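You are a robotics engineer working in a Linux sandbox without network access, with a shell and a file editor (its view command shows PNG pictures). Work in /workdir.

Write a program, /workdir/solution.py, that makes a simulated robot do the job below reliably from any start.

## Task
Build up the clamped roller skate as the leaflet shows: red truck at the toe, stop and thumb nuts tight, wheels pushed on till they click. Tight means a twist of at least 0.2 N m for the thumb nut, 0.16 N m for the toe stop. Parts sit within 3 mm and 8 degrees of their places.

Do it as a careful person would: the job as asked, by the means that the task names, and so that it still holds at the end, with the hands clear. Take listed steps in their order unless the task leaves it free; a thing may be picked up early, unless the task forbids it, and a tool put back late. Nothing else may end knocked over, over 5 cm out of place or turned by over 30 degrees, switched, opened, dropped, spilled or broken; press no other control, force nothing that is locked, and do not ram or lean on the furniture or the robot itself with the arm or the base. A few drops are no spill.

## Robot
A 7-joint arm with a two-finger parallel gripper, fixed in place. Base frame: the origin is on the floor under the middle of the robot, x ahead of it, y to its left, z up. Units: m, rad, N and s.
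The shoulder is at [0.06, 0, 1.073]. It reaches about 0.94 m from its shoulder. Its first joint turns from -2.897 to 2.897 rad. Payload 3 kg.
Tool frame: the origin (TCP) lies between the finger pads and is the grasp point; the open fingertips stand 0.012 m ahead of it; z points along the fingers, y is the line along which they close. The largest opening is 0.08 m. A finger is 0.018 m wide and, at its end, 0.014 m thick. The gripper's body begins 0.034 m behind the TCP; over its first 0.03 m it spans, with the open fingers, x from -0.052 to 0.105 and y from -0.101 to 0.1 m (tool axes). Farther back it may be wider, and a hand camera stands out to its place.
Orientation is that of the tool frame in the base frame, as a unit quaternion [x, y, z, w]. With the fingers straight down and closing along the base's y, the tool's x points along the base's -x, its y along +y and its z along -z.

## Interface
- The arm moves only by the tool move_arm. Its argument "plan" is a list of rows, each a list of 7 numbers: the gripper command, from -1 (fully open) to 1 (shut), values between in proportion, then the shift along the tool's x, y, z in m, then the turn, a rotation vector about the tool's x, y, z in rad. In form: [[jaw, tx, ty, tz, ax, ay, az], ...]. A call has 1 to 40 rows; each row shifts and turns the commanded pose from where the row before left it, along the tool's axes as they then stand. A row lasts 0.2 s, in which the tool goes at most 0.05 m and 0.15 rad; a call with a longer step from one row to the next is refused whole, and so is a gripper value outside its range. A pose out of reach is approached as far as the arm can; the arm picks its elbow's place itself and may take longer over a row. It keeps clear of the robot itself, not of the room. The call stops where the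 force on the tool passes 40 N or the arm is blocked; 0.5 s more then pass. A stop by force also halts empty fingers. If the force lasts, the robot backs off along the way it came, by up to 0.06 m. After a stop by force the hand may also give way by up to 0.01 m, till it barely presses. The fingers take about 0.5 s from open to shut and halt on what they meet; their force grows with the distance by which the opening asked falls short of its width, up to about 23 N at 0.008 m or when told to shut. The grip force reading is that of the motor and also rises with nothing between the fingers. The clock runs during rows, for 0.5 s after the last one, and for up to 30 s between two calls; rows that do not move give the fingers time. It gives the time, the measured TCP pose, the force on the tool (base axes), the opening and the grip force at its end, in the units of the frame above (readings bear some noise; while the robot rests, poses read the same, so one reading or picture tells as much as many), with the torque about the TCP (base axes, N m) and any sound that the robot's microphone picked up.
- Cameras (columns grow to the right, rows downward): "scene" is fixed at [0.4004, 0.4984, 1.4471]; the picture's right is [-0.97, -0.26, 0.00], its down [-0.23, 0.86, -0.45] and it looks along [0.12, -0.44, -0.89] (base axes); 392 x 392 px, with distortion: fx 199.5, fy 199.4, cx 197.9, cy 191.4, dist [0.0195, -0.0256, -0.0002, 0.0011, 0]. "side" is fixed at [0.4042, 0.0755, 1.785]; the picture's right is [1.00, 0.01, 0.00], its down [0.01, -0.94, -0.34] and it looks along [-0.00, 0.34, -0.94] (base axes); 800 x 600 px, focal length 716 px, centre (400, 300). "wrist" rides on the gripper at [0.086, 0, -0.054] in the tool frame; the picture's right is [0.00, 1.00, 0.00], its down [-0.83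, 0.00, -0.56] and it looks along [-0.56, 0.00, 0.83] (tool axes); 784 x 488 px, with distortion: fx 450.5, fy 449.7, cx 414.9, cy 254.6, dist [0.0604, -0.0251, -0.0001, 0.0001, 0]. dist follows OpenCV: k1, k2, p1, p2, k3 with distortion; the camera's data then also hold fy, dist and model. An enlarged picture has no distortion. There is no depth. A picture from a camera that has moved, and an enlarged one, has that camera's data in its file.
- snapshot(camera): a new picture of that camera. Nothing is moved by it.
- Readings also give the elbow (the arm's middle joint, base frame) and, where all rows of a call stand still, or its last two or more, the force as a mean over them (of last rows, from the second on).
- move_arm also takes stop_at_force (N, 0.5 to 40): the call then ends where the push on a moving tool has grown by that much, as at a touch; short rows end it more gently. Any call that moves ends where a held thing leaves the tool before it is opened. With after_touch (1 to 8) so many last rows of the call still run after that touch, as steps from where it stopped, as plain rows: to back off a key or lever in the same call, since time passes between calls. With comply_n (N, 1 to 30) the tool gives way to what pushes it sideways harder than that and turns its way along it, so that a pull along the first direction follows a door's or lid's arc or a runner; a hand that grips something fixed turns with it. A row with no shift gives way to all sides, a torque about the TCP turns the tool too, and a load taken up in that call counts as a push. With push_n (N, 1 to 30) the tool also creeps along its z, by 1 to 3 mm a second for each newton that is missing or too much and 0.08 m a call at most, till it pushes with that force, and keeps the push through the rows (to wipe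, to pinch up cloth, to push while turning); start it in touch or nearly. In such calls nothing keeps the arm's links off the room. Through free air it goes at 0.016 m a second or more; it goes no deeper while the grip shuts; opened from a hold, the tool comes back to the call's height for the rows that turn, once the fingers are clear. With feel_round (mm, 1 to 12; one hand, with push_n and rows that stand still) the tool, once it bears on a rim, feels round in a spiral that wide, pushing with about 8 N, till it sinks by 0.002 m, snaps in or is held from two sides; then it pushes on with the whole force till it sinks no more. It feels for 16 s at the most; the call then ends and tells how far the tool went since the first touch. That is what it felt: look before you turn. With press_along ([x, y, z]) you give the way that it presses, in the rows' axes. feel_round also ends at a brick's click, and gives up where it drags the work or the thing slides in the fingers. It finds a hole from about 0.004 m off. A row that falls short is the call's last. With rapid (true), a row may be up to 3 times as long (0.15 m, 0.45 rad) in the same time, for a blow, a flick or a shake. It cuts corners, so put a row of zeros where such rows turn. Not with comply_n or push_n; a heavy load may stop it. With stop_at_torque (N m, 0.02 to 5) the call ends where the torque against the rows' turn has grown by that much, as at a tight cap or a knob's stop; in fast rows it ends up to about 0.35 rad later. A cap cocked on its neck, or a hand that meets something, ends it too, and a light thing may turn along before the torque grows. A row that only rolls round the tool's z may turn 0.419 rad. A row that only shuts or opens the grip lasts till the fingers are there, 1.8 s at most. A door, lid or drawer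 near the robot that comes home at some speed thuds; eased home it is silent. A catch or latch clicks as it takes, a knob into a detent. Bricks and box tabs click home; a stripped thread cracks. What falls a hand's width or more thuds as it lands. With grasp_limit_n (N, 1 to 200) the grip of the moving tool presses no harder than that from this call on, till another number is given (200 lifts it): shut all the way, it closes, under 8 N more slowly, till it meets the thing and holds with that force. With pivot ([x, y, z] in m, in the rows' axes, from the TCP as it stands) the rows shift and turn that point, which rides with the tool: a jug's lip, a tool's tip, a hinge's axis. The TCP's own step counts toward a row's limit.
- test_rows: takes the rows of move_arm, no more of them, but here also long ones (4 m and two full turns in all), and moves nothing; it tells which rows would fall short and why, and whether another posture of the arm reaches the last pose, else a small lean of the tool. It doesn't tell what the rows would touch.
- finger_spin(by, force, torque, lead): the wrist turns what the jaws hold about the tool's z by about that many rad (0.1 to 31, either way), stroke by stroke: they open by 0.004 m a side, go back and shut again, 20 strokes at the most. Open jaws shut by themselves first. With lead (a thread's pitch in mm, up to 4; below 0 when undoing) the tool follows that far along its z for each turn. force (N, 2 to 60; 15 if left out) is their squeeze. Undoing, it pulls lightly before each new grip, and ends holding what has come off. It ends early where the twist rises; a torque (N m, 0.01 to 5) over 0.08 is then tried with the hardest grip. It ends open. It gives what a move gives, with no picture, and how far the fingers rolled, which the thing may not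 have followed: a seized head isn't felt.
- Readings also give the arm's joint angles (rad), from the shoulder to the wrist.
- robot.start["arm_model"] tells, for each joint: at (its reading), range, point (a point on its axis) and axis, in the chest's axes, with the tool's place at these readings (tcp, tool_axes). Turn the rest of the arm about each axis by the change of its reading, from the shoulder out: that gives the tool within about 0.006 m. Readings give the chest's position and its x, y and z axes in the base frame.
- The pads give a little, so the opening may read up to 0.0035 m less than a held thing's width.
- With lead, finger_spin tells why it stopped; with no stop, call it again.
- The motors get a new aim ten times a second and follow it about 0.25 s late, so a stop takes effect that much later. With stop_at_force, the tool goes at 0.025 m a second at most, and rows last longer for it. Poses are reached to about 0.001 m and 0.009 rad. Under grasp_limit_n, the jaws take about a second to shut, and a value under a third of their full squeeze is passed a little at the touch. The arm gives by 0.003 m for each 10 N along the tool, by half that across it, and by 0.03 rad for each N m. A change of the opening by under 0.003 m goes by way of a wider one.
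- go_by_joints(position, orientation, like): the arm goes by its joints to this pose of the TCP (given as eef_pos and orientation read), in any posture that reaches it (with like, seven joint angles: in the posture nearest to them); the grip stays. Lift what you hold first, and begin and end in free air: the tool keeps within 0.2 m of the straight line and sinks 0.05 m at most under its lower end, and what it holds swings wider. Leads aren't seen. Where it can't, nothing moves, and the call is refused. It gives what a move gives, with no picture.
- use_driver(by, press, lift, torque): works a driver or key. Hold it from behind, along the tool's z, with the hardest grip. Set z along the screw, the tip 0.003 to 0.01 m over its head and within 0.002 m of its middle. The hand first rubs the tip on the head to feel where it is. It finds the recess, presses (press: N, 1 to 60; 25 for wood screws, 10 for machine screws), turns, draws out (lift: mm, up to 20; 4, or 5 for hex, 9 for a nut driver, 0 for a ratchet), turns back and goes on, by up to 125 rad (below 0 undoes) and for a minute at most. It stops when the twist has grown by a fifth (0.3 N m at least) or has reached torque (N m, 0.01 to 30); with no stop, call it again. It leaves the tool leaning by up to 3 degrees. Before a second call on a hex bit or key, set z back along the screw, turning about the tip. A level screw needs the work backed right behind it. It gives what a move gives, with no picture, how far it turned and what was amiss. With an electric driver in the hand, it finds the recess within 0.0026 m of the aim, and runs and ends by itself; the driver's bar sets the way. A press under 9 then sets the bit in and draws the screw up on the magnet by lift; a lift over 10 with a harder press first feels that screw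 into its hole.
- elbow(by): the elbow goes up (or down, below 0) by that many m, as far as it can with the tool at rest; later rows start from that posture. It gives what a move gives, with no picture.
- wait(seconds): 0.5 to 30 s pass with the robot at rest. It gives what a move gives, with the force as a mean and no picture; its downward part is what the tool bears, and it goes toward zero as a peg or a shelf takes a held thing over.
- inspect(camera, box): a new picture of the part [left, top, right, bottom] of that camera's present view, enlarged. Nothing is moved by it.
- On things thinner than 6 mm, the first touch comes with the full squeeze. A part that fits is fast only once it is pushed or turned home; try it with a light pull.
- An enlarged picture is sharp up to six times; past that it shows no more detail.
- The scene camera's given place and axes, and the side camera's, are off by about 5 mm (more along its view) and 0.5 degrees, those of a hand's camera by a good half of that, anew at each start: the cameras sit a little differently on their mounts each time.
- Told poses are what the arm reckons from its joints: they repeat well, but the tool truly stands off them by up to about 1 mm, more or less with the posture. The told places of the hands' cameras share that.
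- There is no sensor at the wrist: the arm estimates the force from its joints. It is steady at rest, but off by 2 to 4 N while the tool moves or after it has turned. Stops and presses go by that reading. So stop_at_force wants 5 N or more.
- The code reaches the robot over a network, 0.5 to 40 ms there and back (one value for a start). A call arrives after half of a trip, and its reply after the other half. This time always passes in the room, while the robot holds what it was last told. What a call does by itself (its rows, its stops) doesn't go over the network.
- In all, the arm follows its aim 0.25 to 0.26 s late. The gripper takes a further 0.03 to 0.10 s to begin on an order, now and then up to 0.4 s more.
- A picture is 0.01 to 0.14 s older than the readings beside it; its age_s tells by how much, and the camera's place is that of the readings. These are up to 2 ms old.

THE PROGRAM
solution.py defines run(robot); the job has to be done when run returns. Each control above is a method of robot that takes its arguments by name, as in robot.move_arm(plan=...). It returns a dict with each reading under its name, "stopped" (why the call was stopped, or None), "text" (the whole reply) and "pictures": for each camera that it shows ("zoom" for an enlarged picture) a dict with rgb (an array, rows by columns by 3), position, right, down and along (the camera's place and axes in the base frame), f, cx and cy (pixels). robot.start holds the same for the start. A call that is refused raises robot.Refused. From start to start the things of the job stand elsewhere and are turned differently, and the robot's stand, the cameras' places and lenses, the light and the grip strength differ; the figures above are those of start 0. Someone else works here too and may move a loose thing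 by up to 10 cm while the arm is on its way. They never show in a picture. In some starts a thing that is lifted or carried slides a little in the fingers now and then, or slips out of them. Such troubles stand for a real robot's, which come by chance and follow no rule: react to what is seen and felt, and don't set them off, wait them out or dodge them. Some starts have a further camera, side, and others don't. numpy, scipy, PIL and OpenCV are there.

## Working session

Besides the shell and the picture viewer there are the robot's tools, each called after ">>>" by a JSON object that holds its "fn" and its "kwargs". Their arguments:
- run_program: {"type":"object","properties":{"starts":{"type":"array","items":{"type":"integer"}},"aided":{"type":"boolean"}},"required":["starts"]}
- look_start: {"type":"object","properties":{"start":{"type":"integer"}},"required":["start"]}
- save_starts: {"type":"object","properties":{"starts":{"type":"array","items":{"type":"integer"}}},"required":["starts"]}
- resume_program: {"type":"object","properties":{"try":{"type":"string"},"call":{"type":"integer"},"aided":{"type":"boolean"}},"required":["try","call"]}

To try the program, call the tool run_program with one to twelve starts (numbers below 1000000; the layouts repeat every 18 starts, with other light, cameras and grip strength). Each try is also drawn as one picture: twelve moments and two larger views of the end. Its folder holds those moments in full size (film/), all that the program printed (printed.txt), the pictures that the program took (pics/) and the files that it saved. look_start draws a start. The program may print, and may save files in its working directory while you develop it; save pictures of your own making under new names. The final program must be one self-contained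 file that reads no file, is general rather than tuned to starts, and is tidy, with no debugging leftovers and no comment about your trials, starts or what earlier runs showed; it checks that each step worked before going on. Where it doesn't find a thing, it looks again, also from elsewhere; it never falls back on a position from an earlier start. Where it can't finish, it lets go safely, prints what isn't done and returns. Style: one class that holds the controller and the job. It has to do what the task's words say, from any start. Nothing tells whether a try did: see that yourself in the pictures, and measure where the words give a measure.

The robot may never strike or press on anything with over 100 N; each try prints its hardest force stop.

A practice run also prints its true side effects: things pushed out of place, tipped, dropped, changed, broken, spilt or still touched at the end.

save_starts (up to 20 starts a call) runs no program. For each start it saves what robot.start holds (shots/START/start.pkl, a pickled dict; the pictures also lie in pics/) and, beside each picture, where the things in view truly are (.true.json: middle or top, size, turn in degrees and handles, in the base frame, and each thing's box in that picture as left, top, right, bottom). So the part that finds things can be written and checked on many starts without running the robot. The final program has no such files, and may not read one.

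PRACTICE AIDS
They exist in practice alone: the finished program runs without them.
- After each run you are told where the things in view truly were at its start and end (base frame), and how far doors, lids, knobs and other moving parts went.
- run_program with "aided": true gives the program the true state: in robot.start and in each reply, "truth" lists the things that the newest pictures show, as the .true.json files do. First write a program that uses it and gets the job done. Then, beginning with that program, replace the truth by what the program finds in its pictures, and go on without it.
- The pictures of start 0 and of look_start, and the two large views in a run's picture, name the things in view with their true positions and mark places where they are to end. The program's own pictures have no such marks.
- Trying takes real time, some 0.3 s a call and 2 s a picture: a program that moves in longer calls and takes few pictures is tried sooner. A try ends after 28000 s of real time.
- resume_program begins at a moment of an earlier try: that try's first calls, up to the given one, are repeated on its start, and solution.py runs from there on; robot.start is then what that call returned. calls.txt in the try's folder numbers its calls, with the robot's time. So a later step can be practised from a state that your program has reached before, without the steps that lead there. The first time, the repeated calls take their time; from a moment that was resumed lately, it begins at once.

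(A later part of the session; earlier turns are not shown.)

```bash
cd /workdir; ls; ls dev src; wc -l src/*.py; cat src/1_geometry.py
```

```text
dev
pics
runs
shots
solution.py
src
start0
dev:
ba.py
col.pkl
core.py
e1.py
furn.pkl
furn.py
gather.py
gather2.py
h.py
lib0.py
lib1.py
m1.pkl
m1.py
m2.pkl
m2.py
m3.py
m4.py
meas.py
mont.py
par.sh
recal.py
slog.py
surv.py
surv0.pkl
surv1.pkl
surv10.pkl
surv11.pkl
surv12.pkl
surv13.pkl
surv14.pkl
surv15.pkl
surv16.pkl
surv17.pkl
surv2.pkl
surv3.pkl
surv4.pkl
surv5.pkl
surv6.pkl
surv7.pkl
surv8.pkl
surv9.pkl
t1.py
t10.py
t11.py
t12.py
t2.py
t3.py
t4.py
t5.py
t6.py
t7.py
t8.py
t9.py
truth.pkl
truthfit.py

src:
1_geometry.py
2_models.py
3_vision.py
4_arm.py
  188 src/1_geometry.py
   77 src/2_models.py
  306 src/3_vision.py
   39 src/4_arm.py
  610 total
"""Builds up the clamped roller skate in the leaflet's order.

Things are found by fitting edge models of them to pictures of the wrist camera, which is first
calibrated on the skate and the fingers. Grips and paths are chosen with a clearance model of the
hand. Each part is measured again in the fingers before it is set down, and looked at afterwards.
"""
from itertools import combinations, product
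from types import SimpleNamespace as Record

import cv2
import numpy as np
from scipy import fft
from scipy.spatial import ConvexHull
from scipy.spatial.transform import Rotation

MM = 0.001
DEG = np.pi / 180
X, Y, Z = np.eye(3)


# ------------------------------------------------------------------------------------------ poses

def unit(v):
    v = np.asarray(v, float)
    return v / (length(v)[..., None] + 1e-12)


def length(v):
    return np.sqrt(np.einsum('...i,...i', v, v))


def cross(a, b):
    return a[..., [1, 2, 0]] * b[..., [2, 0, 1]] - a[..., [2, 0, 1]] * b[..., [1, 2, 0]]


def angle(a, b):
    return np.arccos(np.clip(unit(a) @ unit(b), -1, 1))


def pose(place=(0, 0, 0), rotvec=(0, 0, 0)):
    T = np.eye(4)
    T[:3, :3], T[:3, 3] = cv2.Rodrigues(np.asarray(rotvec, float))[0], place
    return T


def turned(rotvec):
    return pose(rotvec=rotvec)


def frame(place, z, x=X):
    """The pose whose z is as given and whose x is as near to the given one as it can be."""
    z = unit(z)
    y = unit(np.cross(z, x if length(np.cross(z, x)) > 1e-3 else np.roll(x, 1)))
    T = pose(place)
    T[:3, :3] = np.column_stack([np.cross(y, z), y, z])
    return T


def inv(T):
    B = np.eye(4)
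    B[:3, :3], B[:3, 3] = T[:3, :3].T, -T[:3, :3].T @ T[:3, 3]
    return B


def apply(T, points):
    return np.asarray(points) @ T[:3, :3].T + T[:3, 3]


def rotvec_of(T):
    return Rotation.from_matrix(T[:3, :3]).as_rotvec()


def heading(yaw):
    return np.array([np.cos(yaw), np.sin(yaw), 0.0])


def hand_down(place, yaw):
    """The tool pose with the fingers straight down and the camera looking toward yaw."""
    return frame(place, -Z, -heading(yaw))


# ----------------------------------------------------------------------------------------- shapes

def circle(r, z, at=(0, 0), n=32):
    a = np.arange(n) * 2 * np.pi / n
    return np.column_stack([at[0] + r * np.cos(a), at[1] + r * np.sin(a), np.full(n, z)]) * MM


def lathe(profile, at=(0, 0), n=32):
    return np.vstack([circle(r, z, at, n) for r, z in profile])


def block(xs, ys, zs):
    return np.array(list(product(xs, ys, zs))) * MM


def prism(outline, *heights):
    return np.array([(x, y, z) for z in heights for x, y in outline]) * MM


def mirrored(half):
    return half + [(x, -y) for x, y in half[::-1] if y]


def loop(points):
    return np.stack([points, np.roll(points, 1, 0)], 1)


def along_lines(lines, step):
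    """Evenly spaced points on straight lines, with the lines' directions."""
    run = lines[:, 1] - lines[:, 0]
    size = length(run)
    total = np.cumsum(size)
    s = np.arange(step / 2, total[-1], step)
    k = np.searchsorted(total, s)
    return lines[k, 1] - run[k] * ((total[k] - s) / size[k])[:, None], unit(run)[k]


def make_piece(points):
    """A convex piece: its corners, its faces' planes, and its edges with the faces beside them."""
    hull = ConvexHull(points)
    ends, faces = [], []
    for f, (corners, others) in enumerate(zip(hull.simplices, hull.neighbors)):
        for k, g in enumerate(others):
            if f < g and hull.equations[f, :3] @ hull.equations[g, :3] < 0.99999:
                ends.append(points[np.delete(corners, k)])
                faces.append(hull.equations[[f, g]])
    faces, centre = np.array(faces), (points.min(0) + points.max(0)) / 2
    return Record(corners=points[hull.vertices], triangles=points[hull.simplices], ends=np.array(ends),
                  planes=np.unique(hull.equations.round(6), axis=0), faces=faces, centre=centre,
                  sharp=(faces[:, 0, :3] * faces[:, 1, :3]).sum(1) < 0.8, radius=length(points - centre).max())


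def skin_of(pieces, step):
    """Points all over the pieces' faces, about step apart."""
    points = []
    for a, b, c in np.vstack([p.triangles for p in pieces]):
        n = int(max(length(b - a), length(c - a), length(c - b)) / step * 1.3) + 1
        i, j = np.nonzero(np.add.outer(np.arange(n + 1), np.arange(n + 1)) <= n)
        points.append(a + np.outer(i / n, b - a) + np.outer(j / n, c - a))
    points = np.vstack([p.corners for p in pieces] + points)
    return points[np.unique(np.round(points / step), axis=0, return_index=True)[1]]


def make_shape(pieces, marks=(), grain=2 * MM, step=3 * MM):
    """A union of convex pieces. marks are lines on its faces, each set with the face's normal.
    grain spaces the points on its edges, step those on its skin."""
    pieces = [make_piece(p) for p in pieces]
    corners = np.vstack([p.corners for p in pieces])
    centre = (corners.min(0) + corners.max(0)) / 2
    return Record(pieces=pieces, marks=marks, corners=corners, centre=centre, grain=grain,
                  radius=length(corners - centre).max(), skin=skin_of(pieces, step))


def hides(shape, T, points, eye):
    """Which of the points the shape, standing at T, hides from the eye."""
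    back = inv(T)
    points, eye = apply(back, points), apply(back, eye)
    rays, hidden = unit(points - eye), np.zeros(len(points), bool)
    for piece in shape.pieces:
        middle = piece.centre - eye
        near = ~hidden & (middle @ middle - (rays @ middle) ** 2 < piece.radius ** 2)
        if near.any():
            a = points[near] @ piece.planes[:, :3].T + piece.planes[:, 3] + 0.15 * MM
            b = piece.planes[:, :3] @ eye + piece.planes[:, 3] + 0.15 * MM
            t = a / np.where(a == b, 1e-12, a - b)
            hidden[near] = np.where(b <= a, t, 0).max(1).clip(0) < np.where(b > a, t, 1).min(1).clip(None, 1)
    return hidden


def may_hide(shape, T, points, eye):
    """Whether the shape at T comes near the lines of sight to the points."""
    rays, skin = unit(points - eye), apply(T, shape.skin[::1 + len(shape.skin) // 400]) - eye
    middle = unit(rays.mean(0))
    return ((unit(skin) @ middle > (rays @ middle).min()) & (length(skin) < length(points - eye).max())).any()


def contour(shape, eye):
    """Points and directions of the edges that show from the eye, all in the shape's frame."""
    lines = [m for m, normal in shape.marks if unit(eye - m[0, 0]) @ normal > 0.15]
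    for piece in shape.pieces:
        front = piece.faces[..., :3] @ eye + piece.faces[..., 3] > 0
        lines.append(piece.ends[(front[:, 0] != front[:, 1]) | (piece.sharp & front[:, 0])])
    points, runs = along_lines(np.vstack(lines), shape.grain)
    seen = ~hides(shape, np.eye(4), points, eye)
    return points[seen], runs[seen]
```

```bash
cd /workdir; cat src/2_models.py; cat src/4_arm.py
```

```text
# ------------------------------------------------------------------------- the things (sizes in mm)

# The skate's frame lies on its plate midway between the kingpins, with x toward the toe.
KINGPIN, CUP, BOSS = 47, 87, 122
PIN_TOP, BOSS_TOP, TABLE = 60.8, 19.3, -130.2
PLATE = mirrored([(-107.5, 12), (-105.5, 18), (-101.5, 22), (-95.5, 23.6), (90, 27.4), (128, 14), (134, 9), (137, 0)])
SOLE = [(-134, 0), (-131, 15), (-120, 28), (-100, 34), (-60, 38), (-20, 41), (20, 47), (50, 50), (70, 48.5), (90, 43),
        (108, 33), (122, 21), (134, 4), (135, -10), (131, -23), (120, -36), (100, -47), (65, -51.5), (20, -47),
        (-15, -39), (-45, -36.5), (-75, -37), (-100, -35), (-120, -28), (-131, -15)]
SKATE = make_shape(
    [lathe(profile, (end * x, 0)) for end in (1, -1) for x, profile in (
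        (KINGPIN, [(16, 0), (13.5, 10.3)]), (KINGPIN, [(4, 10.3), (4, PIN_TOP - 1.2), (3, PIN_TOP)]),
        (CUP, [(9.5, 0), (9.5, 16.3)]))]
    + [lathe([(12.5, 0), (12, BOSS_TOP)], (BOSS, 0)), prism(PLATE, 0, -5)],
    [(loop(circle(r, z, (x, 0))), Z) for r, z, x in ((6.1, 16.3, CUP), (6.1, 16.3, -CUP), (5.7, BOSS_TOP, BOSS))])
OUTLINE = np.vstack([loop(prism(PLATE, 0)), loop(prism(SOLE, 0))])
BOOT = make_shape([np.vstack([prism(SOLE, -6, -20), prism(np.multiply(SOLE, (0.93, 0.85)), -45),
                              block((-110, -20), (-25, 25), [-92])]),
                   lathe([(18, TABLE), (18, -80)], (-75, 0), 12), lathe([(10, TABLE), (10, -50)], (85, 0), 12)])
BASE = make_shape([block((-130, 130), (-65, 65), (TABLE, TABLE + 8))]
                  + [lathe([(7, TABLE + 8), (7, TABLE + 12)], at, 6) for at in product((-111, 111), (-50, 50))])

# A parts board's frame lies on the middle of its top, with the wheels' rails toward -x.
BOARD = make_shape(
    [block((-165, 165), (-85, 85), (-8, 0)), lathe([(12, 0), (12, 20)], (85, 0), 16)]
    + [block((x - 3, x + 3), (-75, 75), (0, 4)) for x in (-140, -102)]
    + [block((106, 118), (y - 5, y + 5), (0, 30)) for y in (-26, 26)]
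    + [lathe([(7, 0), (7, 10)], (25, 0), 12)], grain=4 * MM)
BOARD_OUTLINE = np.vstack([loop(prism([(-x, -y), (x, -y), (x, y), (-x, y)], 0)) + X * at * MM
                           for x, y, at in ((165, 85, 0), (3, 75, -140), (3, 75, -102))])
STOP_HOLDER = make_shape([lathe([(11, 0), (11, 18)], (25, -55), 12)])

# The leaflet's frame lies on the table under the middle of its front edge.
LEAFLET = make_shape([np.vstack([block((0, 3), (-210, 210), [3]), block((151, 154), (-210, 210), [263])])],
                     grain=5 * MM, step=7 * MM)


def holes(radius, bottom, top):
    return [(loop(circle(radius, bottom)), -Z), (loop(circle(radius, top)), Z)]


def hanger(profile):
    return lathe(profile, n=24)[:, [0, 2, 1]] + np.array([27, 0, 18]) * MM


# A part's frame lies on its hole or stem, at the end that goes on first, and it goes on along -z.
WASHER = make_shape([lathe([(12.9, 0), (12.9, 4)])], holes(4.5, 0, 4))
BARREL = make_shape([lathe([(12, 0), (12, 12)])], holes(4.5, 0, 12))
CONE = make_shape([lathe([(12, 0), (9.85, 12)])], holes(4.5, 0, 12))
NUT = make_shape([lathe([(9, 0), (9, 4)]), lathe([(13.2, 4), (13.2, 16)])], holes(4.3, 0, 16))
STOP = make_shape([lathe([(3, 0), (4, 1), (4, 12)], n=16), lathe(
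    [(16.6, 12), (18.5, 12.9), (19.8, 14.5), (20, 16), (20, 31), (19.1, 32.9), (17.2, 34)])], grain=3 * MM)
WHEEL = make_shape([lathe([(17, 0), (27.2, 1), (28, 3.4), (28, 26.6), (27.2, 29), (17, 30)], n=40)],
                   holes(17, 0, 30) + holes(11, 0, 30) + holes(5.6, 0, 30)[:1], grain=3 * MM)
TRUCK = make_shape(
    [lathe([(13.5, 0), (13.5, 7)]), block((10, 44), (-8.75, 8.75), (0, 7)), block((22.8, 31.2), (-13.9, 13.9), (0, 18)),
     hanger([(6.15, -40), (7.8, -20), (8.15, 0), (7.8, 20), (6.15, 40)]),
     hanger([(3, -61), (4, -60), (4, 60), (3, 61)]), lathe([(2.5, -20), (3.6, -19), (3.6, 0)], (40, 0), 16)],
    holes(4.9, 0, 7), grain=3 * MM)

KINDS = {name: Record(name=name, shape=shape, colour=colour, count=count) for name, shape, colour, count in (
    ('wheel', WHEEL, 'orange', 4), ('toe stop', STOP, 'teal', 1), ('red truck', TRUCK, 'red', 1),
    ('blue cushion', BARREL, 'blue', 2), ('yellow cushion', CONE, 'yellow', 2), ('thumb nut', NUT, 'black', 2),
    ('washer', WASHER, 'metal', 4), ('silver truck', TRUCK, 'metal', 1))}

# One finger in the tool's frame, with its pad's face at y = 0.
FINGER = make_shape([block((-8.7, 8.7), (-0.5, 14), (-6, 12)),
                     np.vstack([block((-8.7, 8.7), (1, 14), [-6]), block((-10.5, 10.5), (1, 26), (-20, -36))])])
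# Where the dark pads end on the side toward the camera, with the hand wide open.
PAD_LINES = np.array([line for side in (1, -1) for line in (
    [(8.5, side * 49.3, -4), (8.5, side * 49.3, 7)], [(8.5, side * 41, 9.58), (8.5, side * 48, 9.78)])]) * MM
PAD_EDGES = Record(pieces=[], marks=[(PAD_LINES, X)], grain=0.7 * MM)


def fingers(tool, gap):
    return [(FINGER, tool @ turned(Z * half_turn) @ pose(Y * gap / 2)) for half_turn in (0, np.pi)]

# ---------------------------------------------------------------------------------------- the arm

def forward(arm, q):
    """The tool's pose, its Jacobian and the joints' places at the joint angles q."""
    T, axes, places = arm.chest, [], []
    for axis, point, change in zip(arm.axes, arm.points, q - arm.at):
        axes.append(T[:3, :3] @ axis)
        places.append(apply(T, point))
        link = turned(axis * change)
        link[:3, 3] = point - link[:3, :3] @ point
        T = T @ link
    T, axes, places = T @ arm.tool, np.array(axes), np.array(places)
    return T, np.vstack([np.cross(axes, T[:3, 3] - places).T, axes.T]), places


def posture_for(arm, T, seed=None):
    """Joint angles with the elbow high and off the limits that put the tool at T, or None."""
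    low, high = arm.limits.T + [[0.06], [-0.06]]
    high[1], low[3] = 1.45, 0.62
    q = seed
    if seed is None:
        toward = T[:3, 3] - 0.2 * T[:3, 2] - apply(arm.chest, arm.points[0])
        swing, middle = np.arctan2(toward[1], toward[0]), arm.limits[6].mean()
        roll = swing - np.arctan2(T[0, 1] + T[1, 0], T[0, 0] - T[1, 1]) + np.pi
        q = np.array([swing, 0.3, 0, 1.9, 0, 1, (roll - middle + np.pi) % (2 * np.pi) - np.pi + middle])
    q, free = np.clip(q, low, high), np.array([1, 1, 0.05, 1, 1, 1, 1])
    for _ in range(30):
        now, J, _ = forward(arm, q)
        miss = np.r_[T[:3, 3] - now[:3, 3], rotvec_of(T @ inv(now))]
        if abs(miss).max() < 1e-3:
            return q if abs(q[2]) < 1.1 else None
        weight = free
        for _ in range(2):
            step = weight * (J.T @ np.linalg.solve((J * weight) @ J.T + 1e-4 * np.eye(6), miss))
            weight = free * ~(((q <= low) & (step < 0)) | ((q >= high) & (step > 0)))
        q = np.clip(q + step / max(1, abs(step).max() / 0.4), low, high)
    return None
```

```bash
cd /workdir; cat src/3_vision.py
```

```text
# --------------------------------------------------------------------------------------- pictures

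def make_view(picture, correction, tool, gap):
    """An undistorted picture with the pose of its camera, as told and as corrected."""
    K = np.array([[picture['f'], 0, picture['cx'] - 0.5],
                  [0, picture.get('fy', picture['f']), picture['cy'] - 0.5], [0, 0, 1]])
    rgb, border = np.ascontiguousarray(picture['rgb'], np.uint8), 3
    if picture.get('dist') is not None:
        maps = cv2.initUndistortRectifyMap(K, np.array(picture['dist'], float), None, K, rgb.shape[1::-1], cv2.CV_32FC1)
        rgb, border = cv2.remap(rgb, *maps, cv2.INTER_CUBIC, borderMode=cv2.BORDER_REPLICATE), 12
    told = frame(picture['position'], picture['along'], picture['right'])
    return Record(focal=K.diagonal()[:2], middle=K[:2, 2], size=np.array(rgb.shape[1::-1]), rgb=rgb, blurs={},
                  border=border, told=told, T=told @ correction, tool=tool, screens=fingers(tool, gap))


def project(view, points):
    c = (np.asarray(points) - view.T[:3, 3]) @ view.T[:3, :3]
    return c[..., :2] / np.maximum(c[..., 2:], 1e-3) * view.focal + view.middle


def inside(view, uv):
    return ((uv > view.border) & (uv < view.size - 1 - view.border)).all(-1)


def sample(image, uv):
    uv = uv.astype(np.float32)
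    return cv2.remap(image, uv[..., 0], uv[..., 1], cv2.INTER_LINEAR, borderMode=cv2.BORDER_REPLICATE)


def blur(image, sigma):
    return cv2.GaussianBlur(image.astype(np.float32), (0, 0), sigma)


def split_colours(rgb):
    """Brightness, red against blue, and green against both."""
    r, g, b = np.moveaxis(rgb, -1, 0)
    return (r + g + b) / 3, (r - b) / (r + g + b + 40), (2 * g - r - b) / (r + g + b + 40)


def tones(view, level=0):
    """The picture that edges are sought in, each level blurred twice as much as the one before."""
    if level not in view.blurs:
        light, warm, green = split_colours(blur(view.rgb, 0.9 * 2 ** level))
        view.blurs[level] = np.dstack([0.3 * np.sqrt(light + 4), 3 * warm, 2 * green])
    return view.blurs[level]


def silhouette(view, things):
    """Where the things, as (shape, pose), cover the picture."""
    mask = np.zeros(view.size[::-1], np.uint8)
    for shape, T in things:
        for piece in shape.pieces:
            points = apply(T, piece.corners if piece.radius < 0.1 else shape.skin)
            points = points[apply(inv(view.T), points)[:, 2] > 0.02]
            if len(points):
                cv2.fillConvexPoly(mask, cv2.convexHull(np.rint(project(view, points)).astype(np.int32)), 1)
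    return mask


def ramp(x, zero, one):
    return np.clip((x - zero) / (one - zero), 0, 1)


def white_balance(views):
    """The gains that bring the commonest colour, the bench's wood, to a set tone."""
    pixels = np.vstack([view.rgb[::4, ::4].reshape(-1, 3) for view in views]).astype(np.float32)
    hues = np.column_stack(split_colours(pixels)[1:])
    return np.float32([165, 128, 90]) / np.median(pixels[length(hues - np.median(hues, 0)) < 0.03], 0)


def likeness(view, colour, gains):
    """How much each pixel looks like the colour, from 0 to 1."""
    light, warm, green = split_colours(blur(view.rgb, max(0.9, view.focal[0] / 1200)) * gains)
    if colour == 'blue':
        return ramp(warm, 0.02, -0.06) * ramp(green, 0, -0.04)
    if colour == 'teal':
        return ramp(warm, 0.04, -0.04) * ramp(green, 0.03, 0.07)
    if colour == 'yellow':
        return ramp(warm, 0.12, 0.2) * ramp(green, 0.03, 0.07)
    if colour == 'orange':
        return ramp(warm, 0.25, 0.32) * ramp(green, -0.06, -0.1) * ramp(green + 0.6 * warm, -0.03, 0.03)
    if colour == 'red':
        return ramp(green, -0.08, -0.14) * ramp(green + 0.6 * warm, 0.03, -0.03)
    plain = ramp(abs(green), 0.06, 0.03) * ramp(warm, -0.06, -0.02)
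    if colour == 'black':
        return plain * ramp(light + 300 * warm, 125, 95) * ramp(warm, 0.24, 0.18)
    return plain * ramp(warm + light / 4000, 0.21, 0.14) * ramp(light, 35, 60) * ramp(green, -0.03, -0.012)


# ---------------------------------------------------------------------------------- fitting shapes

def find_edges(view, uv, normal, reach):
    """How far along each normal the likeliest step in the picture lies (px), and how high it is."""
    level = int(np.clip(np.log2(reach / 4), 0, 3))
    s, gap = np.linspace(-1, 1, 21) * reach, 1.2 * 2 ** level
    line, across = uv[:, None] + normal[:, None] * s[:, None], normal[:, None] * gap
    image = tones(view, level)
    g = length(sample(image, line + across) - sample(image, line - across))
    peak = (g[:, 1:-1] >= g[:, :-2]) & (g[:, 1:-1] >= g[:, 2:])
    k = np.argmax(peak * np.sqrt(g[:, 1:-1]) * np.exp(-0.7 * (s[1:-1] / reach) ** 2), 1) + 1
    i = np.arange(len(uv))
    a, b, c = g[i, k - 1], g[i, k], g[i, k + 1]
    fine = np.clip(0.5 * (a - c) / np.minimum(a - 2 * b + c, -1e-6), -0.5, 0.5)
    return s[k] + fine * (s[1] - s[0]), b * peak[i, k - 1]


def edge_errors(shape, T, view, reach, screens):
    """The offsets (m) of the picture's edges from those of the shape at T, and their derivatives
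    by a shift and turn of the shape and of the camera, each in its own frame."""
    eye = view.T[:3, 3]
    local, runs = contour(shape, apply(inv(T), eye))
    points = apply(T, local)
    uv = project(view, points)
    seen = inside(view, uv)
    for other, at in screens:
        if seen.any():
            seen[seen] = ~hides(other, at, points[seen], eye)
    if seen.sum() < 5:
        return None
    local, runs, points, uv = local[seen], runs[seen], points[seen], uv[seen]
    normal = unit(project(view, points + runs @ T[:3, :3].T * 1e-4) - uv)[:, ::-1] * [1, -1]
    c = apply(inv(view.T), points)
    scale = view.focal[0] / c[:, 2]
    reach_px = max(2.5, reach * scale.mean())
    offset, height = find_edges(view, uv, normal, reach_px)
    slope = np.column_stack([normal, -(normal * c[:, :2]).sum(1) / c[:, 2]])
    own = slope @ view.T[:3, :3].T @ T[:3, :3]
    strength, spread = ramp(height, 0.04, 0.22), 0.7 if reach > 2.5 * MM else 0.4
    return Record(offset=offset / scale, weight=strength / (1 + (offset / (spread * reach_px)) ** 2) ** 2,
                  by_shape=np.hstack([own, cross(local, own)]), by_camera=-np.hstack([slope, cross(c, slope)]),
                  support=strength * np.exp(-(offset / max(1.0, 0.3 * reach_px)) ** 2))


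def guess(T, shifts, turns, axes=np.eye(4), about=(0, 0, 0)):
    """A pose to start a fit from, with how far it may be off along (mm) and round (degrees) the axes."""
    own, sway = T[:3, :3].T @ axes[:3, :3], np.zeros((6, 6))
    sway[:3, :3], sway[3:, 3:] = own * np.multiply(shifts, MM), own * np.multiply(turns, DEG)
    sway[:3, 3:] = np.cross(about, sway[3:, 3:].T).T
    return Record(T=T, sway=sway, moved=np.zeros(6), score=0.0, merit=0.0)


def fit_step(shape, fit, views, reach, screens):
    """Scores a fit by the edges that the pictures bear out, and moves it toward them within its sway."""
    normal, pull, support = np.eye(6), -fit.moved, [np.zeros(5)]
    for view, hiding in zip(views, screens):
        e = edge_errors(shape, fit.T, view, reach, hiding)
        if e:
            J = e.by_shape @ fit.sway
            weight = e.weight / (2 * (0.2 * MM + reach / 6) ** 2)
            normal, pull = normal + J.T @ (J * weight[:, None]), pull + J.T @ (weight * e.offset)
            support.append(e.support)
    change, support = np.linalg.solve(normal, pull), np.concatenate(support)
    step = fit.sway @ change
    fit.T, fit.moved = fit.T @ pose(step[:3], step[3:]), fit.moved + change
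    fit.score, fit.merit = support.mean(), (support - 0.25).sum()


def colour_inside(shape, T, view, mask):
    """The mask's sum over the shape's silhouette and the silhouette's known area, in square mm."""
    corners = [np.rint(project(view, apply(T, piece.corners))).clip(-2000, 2000).astype(np.int32) for piece in shape.pieces]
    low, high = np.vstack(corners).min(0).clip(0), np.vstack(corners).max(0).clip(0) + 1
    part = mask[low[1]:high[1], low[0]:high[0]]
    if not part.size:
        return np.zeros(2)
    cover = np.zeros(part.shape, np.uint8)
    for uv in corners:
        cv2.fillConvexPoly(cover, cv2.convexHull(uv - low), 1)
    values = part[(cover > 0) & np.isfinite(part)]
    return np.array([values.sum(), len(values)]) * (length(T[:3, 3] - view.T[:3, 3]) / view.focal[0] / MM) ** 2


def best_fit(shape, fits, views, reaches, screens=(), masks=()):
    """Fits every guess with ever shorter reaches (mm), dropping the worse half after each.
    With masks of the shape's colour, covering that colour counts too."""
    around = apply(fits[0].T, shape.centre) + block(*[(-1, 0, 1)] * 3) / MM * (shape.radius + 10 * MM)
    screens = [[s for s in [*view.screens, *screens] if may_hide(*s, around, view.T[:3, 3])] for view in views]
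    for n, reach in enumerate(reaches):
        for fit in fits:
            fit_step(shape, fit, views, reach * MM, screens)
            if n and masks:
                total, area = sum(colour_inside(shape, fit.T, view, mask) for view, mask in zip(views, masks))
                fit.colour = total / (area + 1)
                fit.merit += (total - 0.4 * area) / (4 * shape.grain / MM)
        fits = sorted(fits, key=lambda fit: -fit.merit)[:max(3, len(fits) // 2) if n else None]
    return fits[0]


def search_flat(views, lines, where, half, yaws, cell):
    """The best matches of a level outline near the pose where, as (score, pose), best first."""
    n = fft.next_fast_len(int(2 * (half + length(lines).max()) / cell))
    ticks = (np.arange(2 * n) - n + 0.5) * cell / 2
    grid = apply(where, np.stack([*np.meshgrid(ticks, ticks), np.zeros((2 * n, 2 * n))], -1))
    field = np.zeros((n, n), np.complex64)
    for view in views:
        uv = project(view, grid)
        down, right = np.gradient(sample(tones(view), uv), axis=(0, 1))
        edge = ((right + 1j * down) ** 2).sum(-1) * inside(view, uv)
        edge /= abs(edge) + 0.003
        field += cv2.resize(blur(np.dstack([edge.real, edge.imag]), 1.5), (n, n), interpolation=cv2.INTER_AREA) @ [1, 1j]
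    spectrum, (points, runs) = fft.fft2(field), along_lines(lines, cell / 2)
    points, runs = points[:, :2] @ [1, 1j], runs[:, :2] @ [1, 1j]
    spots = ticks[::2] + cell / 4
    best, best_yaw = np.full((n, n), -1.0), np.zeros((n, n))
    for yaw in yaws:
        at, kernel = points * np.exp(1j * yaw) / cell, np.zeros((n, n), np.complex64)
        np.add.at(kernel, (np.rint(at.imag).astype(int), np.rint(at.real).astype(int)), -(runs * np.exp(1j * yaw)) ** 2)
        score = fft.ifft2(spectrum * fft.fft2(kernel).conj()).real / len(points) / len(views)
        best_yaw[score > best] = yaw
        best = np.maximum(best, score)
    best[np.maximum.outer(abs(spots), abs(spots)) > half] = -1
    return [where @ pose([spots[c], spots[r], 0], Z * best_yaw[r, c]) for r, c in peaks(best, 5, -1)]


def peaks(field, apart, least):
    """The rows and columns of the field's local maxima above least, highest first."""
    rows, cols = np.nonzero((field == cv2.dilate(field, np.ones((apart, apart)))) & (field > least))
    return [(rows[k], cols[k]) for k in np.argsort(-field[rows, cols])[:40]]


def shift_by_pads(view):
    """The shift of the camera that best puts dark inside the pads' edges and light outside."""
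    points, runs = along_lines(PAD_LINES, 1.5 * MM)
    outward = np.where(abs(runs[:, 2:]) > 0.5, np.sign(points[:, 1:2]) * Y, Z) * 0.4 * MM
    shifts = block(np.arange(-9, 9, 0.6), np.arange(-9, 9, 0.6), np.arange(-14, 14.5))
    light, score = tones(view)[..., 0].copy(), 0
    for side in (1, -1):
        c = apply(inv(view.told) @ view.tool, points + side * outward) - shifts[:, None]
        score = score + side * sample(light, c[..., :2] / c[..., 2:] * view.focal + view.middle)
    return shifts[np.argmax(np.sqrt(score.clip(0)).sum(1))]


def calibrate(views, skate, correction):
    """Fits the skate's pose and the correction of the camera's pose to the views, and returns both."""
    error = np.r_[correction[:3, 3], rotvec_of(correction)]
    prior = np.diag((0.3 * MM / np.array([1, 1, 1, 1e-5, 1e-5, 1, 0.005, 0.005, 0.005, 0.006, 0.006, 0.006])) ** 2)
    for reach in np.array([3, 3, 2, 2, 1.5, 1, 1, 0.7, 0.7]) * MM:
        normal, pull = prior.copy(), -prior @ np.r_[np.zeros(6), error]
        for view in views:
            view.T = view.told @ pose(error[:3], error[3:])
            for e, moves in ((edge_errors(SKATE, skate, view, reach, view.screens), 1),
                             (edge_errors(PAD_EDGES, view.tool, view, reach / 2, []), 0)):
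                if e:
                    J = np.hstack([e.by_shape * moves, e.by_camera])
                    normal += 0.05 * J.T @ (J * e.weight[:, None])
                    pull += 0.05 * J.T @ (e.weight * e.offset)
        change = np.linalg.solve(normal, pull)
        skate, error = skate @ pose(change[:3], Z * change[5]), error + change[6:]
    return skate, pose(error[:3], error[3:])


# ------------------------------------------------------------------------------ finding loose parts

def spots_of(views, masks, plane, radius):
    """Places on the plane where most pictures show a patch of about that radius in their masks.
    A mask is NaN where its picture tells nothing."""
    cell = 3
    grid = apply(plane, block(np.arange(-210, 330, cell), np.arange(-540, 540, cell), [0])).reshape(180, -1, 3)
    votes, count = 0, 1
    for view, mask in zip(views, masks):
        uv = project(view, grid)
        flat = np.where(inside(view, uv), sample(mask, uv), np.nan)
        votes, count = votes + np.nan_to_num(flat), count + ~np.isnan(flat)
    share, sigma = votes / count * (count > 2), radius / MM / cell / 2
    field = blur(share, sigma) - 0.8 * blur(share, 3 * sigma)
    return [(field[k], grid[k]) for k in peaks(field, int(3 * sigma) | 1, 0.04)]


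def resting_poses(shape, centre):
    """The ways in which a round part may lie or lean, with its middle at centre."""
    tilts = [(0, 1), (180, 1), (35, 6), (145, 6), (90, 12)]
    return [pose(centre, heading(2 * np.pi * k / n) * tilt * DEG) @ pose(-shape.centre)
            for tilt, n in tilts for k in range(n)]


def poses_in_masks(shape, centre, views, masks, floor):
    """Poses near centre that keep the shape inside all the masks, found by random climbing."""
    dice = np.random.default_rng(0)
    points = dice.permutation(shape.skin)[:70] - shape.centre
    masks = [blur(np.nan_to_num(mask, nan=0.3), 1.5 * MM * view.focal[0] / length(centre - view.T[:3, 3]))
             for view, mask in zip(views, masks)]
    places, turns = centre + dice.normal(0, 8 * MM, (3000, 3)), Rotation.random(3000, dice)
    for keep, size in ((400, 5), (300, 4), (200, 3), (120, 2.5), (80, 2), (60, 1.5), (40, 1), (24, 0)):
        cloud = (points @ turns.as_matrix().transpose(0, 2, 1) + places[:, None])
        score = sum(sample(mask, project(view, cloud)).mean(1) for view, mask in zip(views, masks)) / len(views)
        score = (score - 20 * (floor - cloud[..., 2].min(1)).clip(0)).reshape(-1, 10)
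        best = np.arange(len(score)) * 10 + score.argmax(1)
        best = best[np.argsort(-score.max(1))[:keep]].repeat(10)
        jolt = dice.normal(0, size, (len(best), 6)) * (np.arange(len(best)) % 10 > 0)[:, None]
        places, turns = places[best] + jolt[:, :3] * MM * 0.6, Rotation.from_rotvec(jolt[:, 3:] * 2.5 * DEG) * turns[best]
    return [pose(place, turn) @ pose(-shape.centre) for place, turn in zip(places[::10], turns.as_rotvec()[::10])]


def fit_part(kind, centre, views, masks, screens, floor, known=()):
    """The best pose of a part near centre, trying the known poses too."""
    shape = kind.shape
    if shape is TRUCK:
        poses = poses_in_masks(shape, centre, views, masks, floor)
        axle = pose(np.array([27, 0, 18]) * MM)
        poses += [T @ axle @ turned(Y * roll * DEG) @ turned(Z * end) @ inv(axle)
                  for T in poses[:1] for roll in range(0, 360, 30) for end in (0, np.pi)]
    else:
        poses = resting_poses(shape, centre)
    return best_fit(shape, [guess(T, 8, 20, about=shape.centre) for T in [*poses, *known]], views,
                    [7, 5, 4, 3, 2.5, 2, 1.5, 1.5], screens, masks)
```

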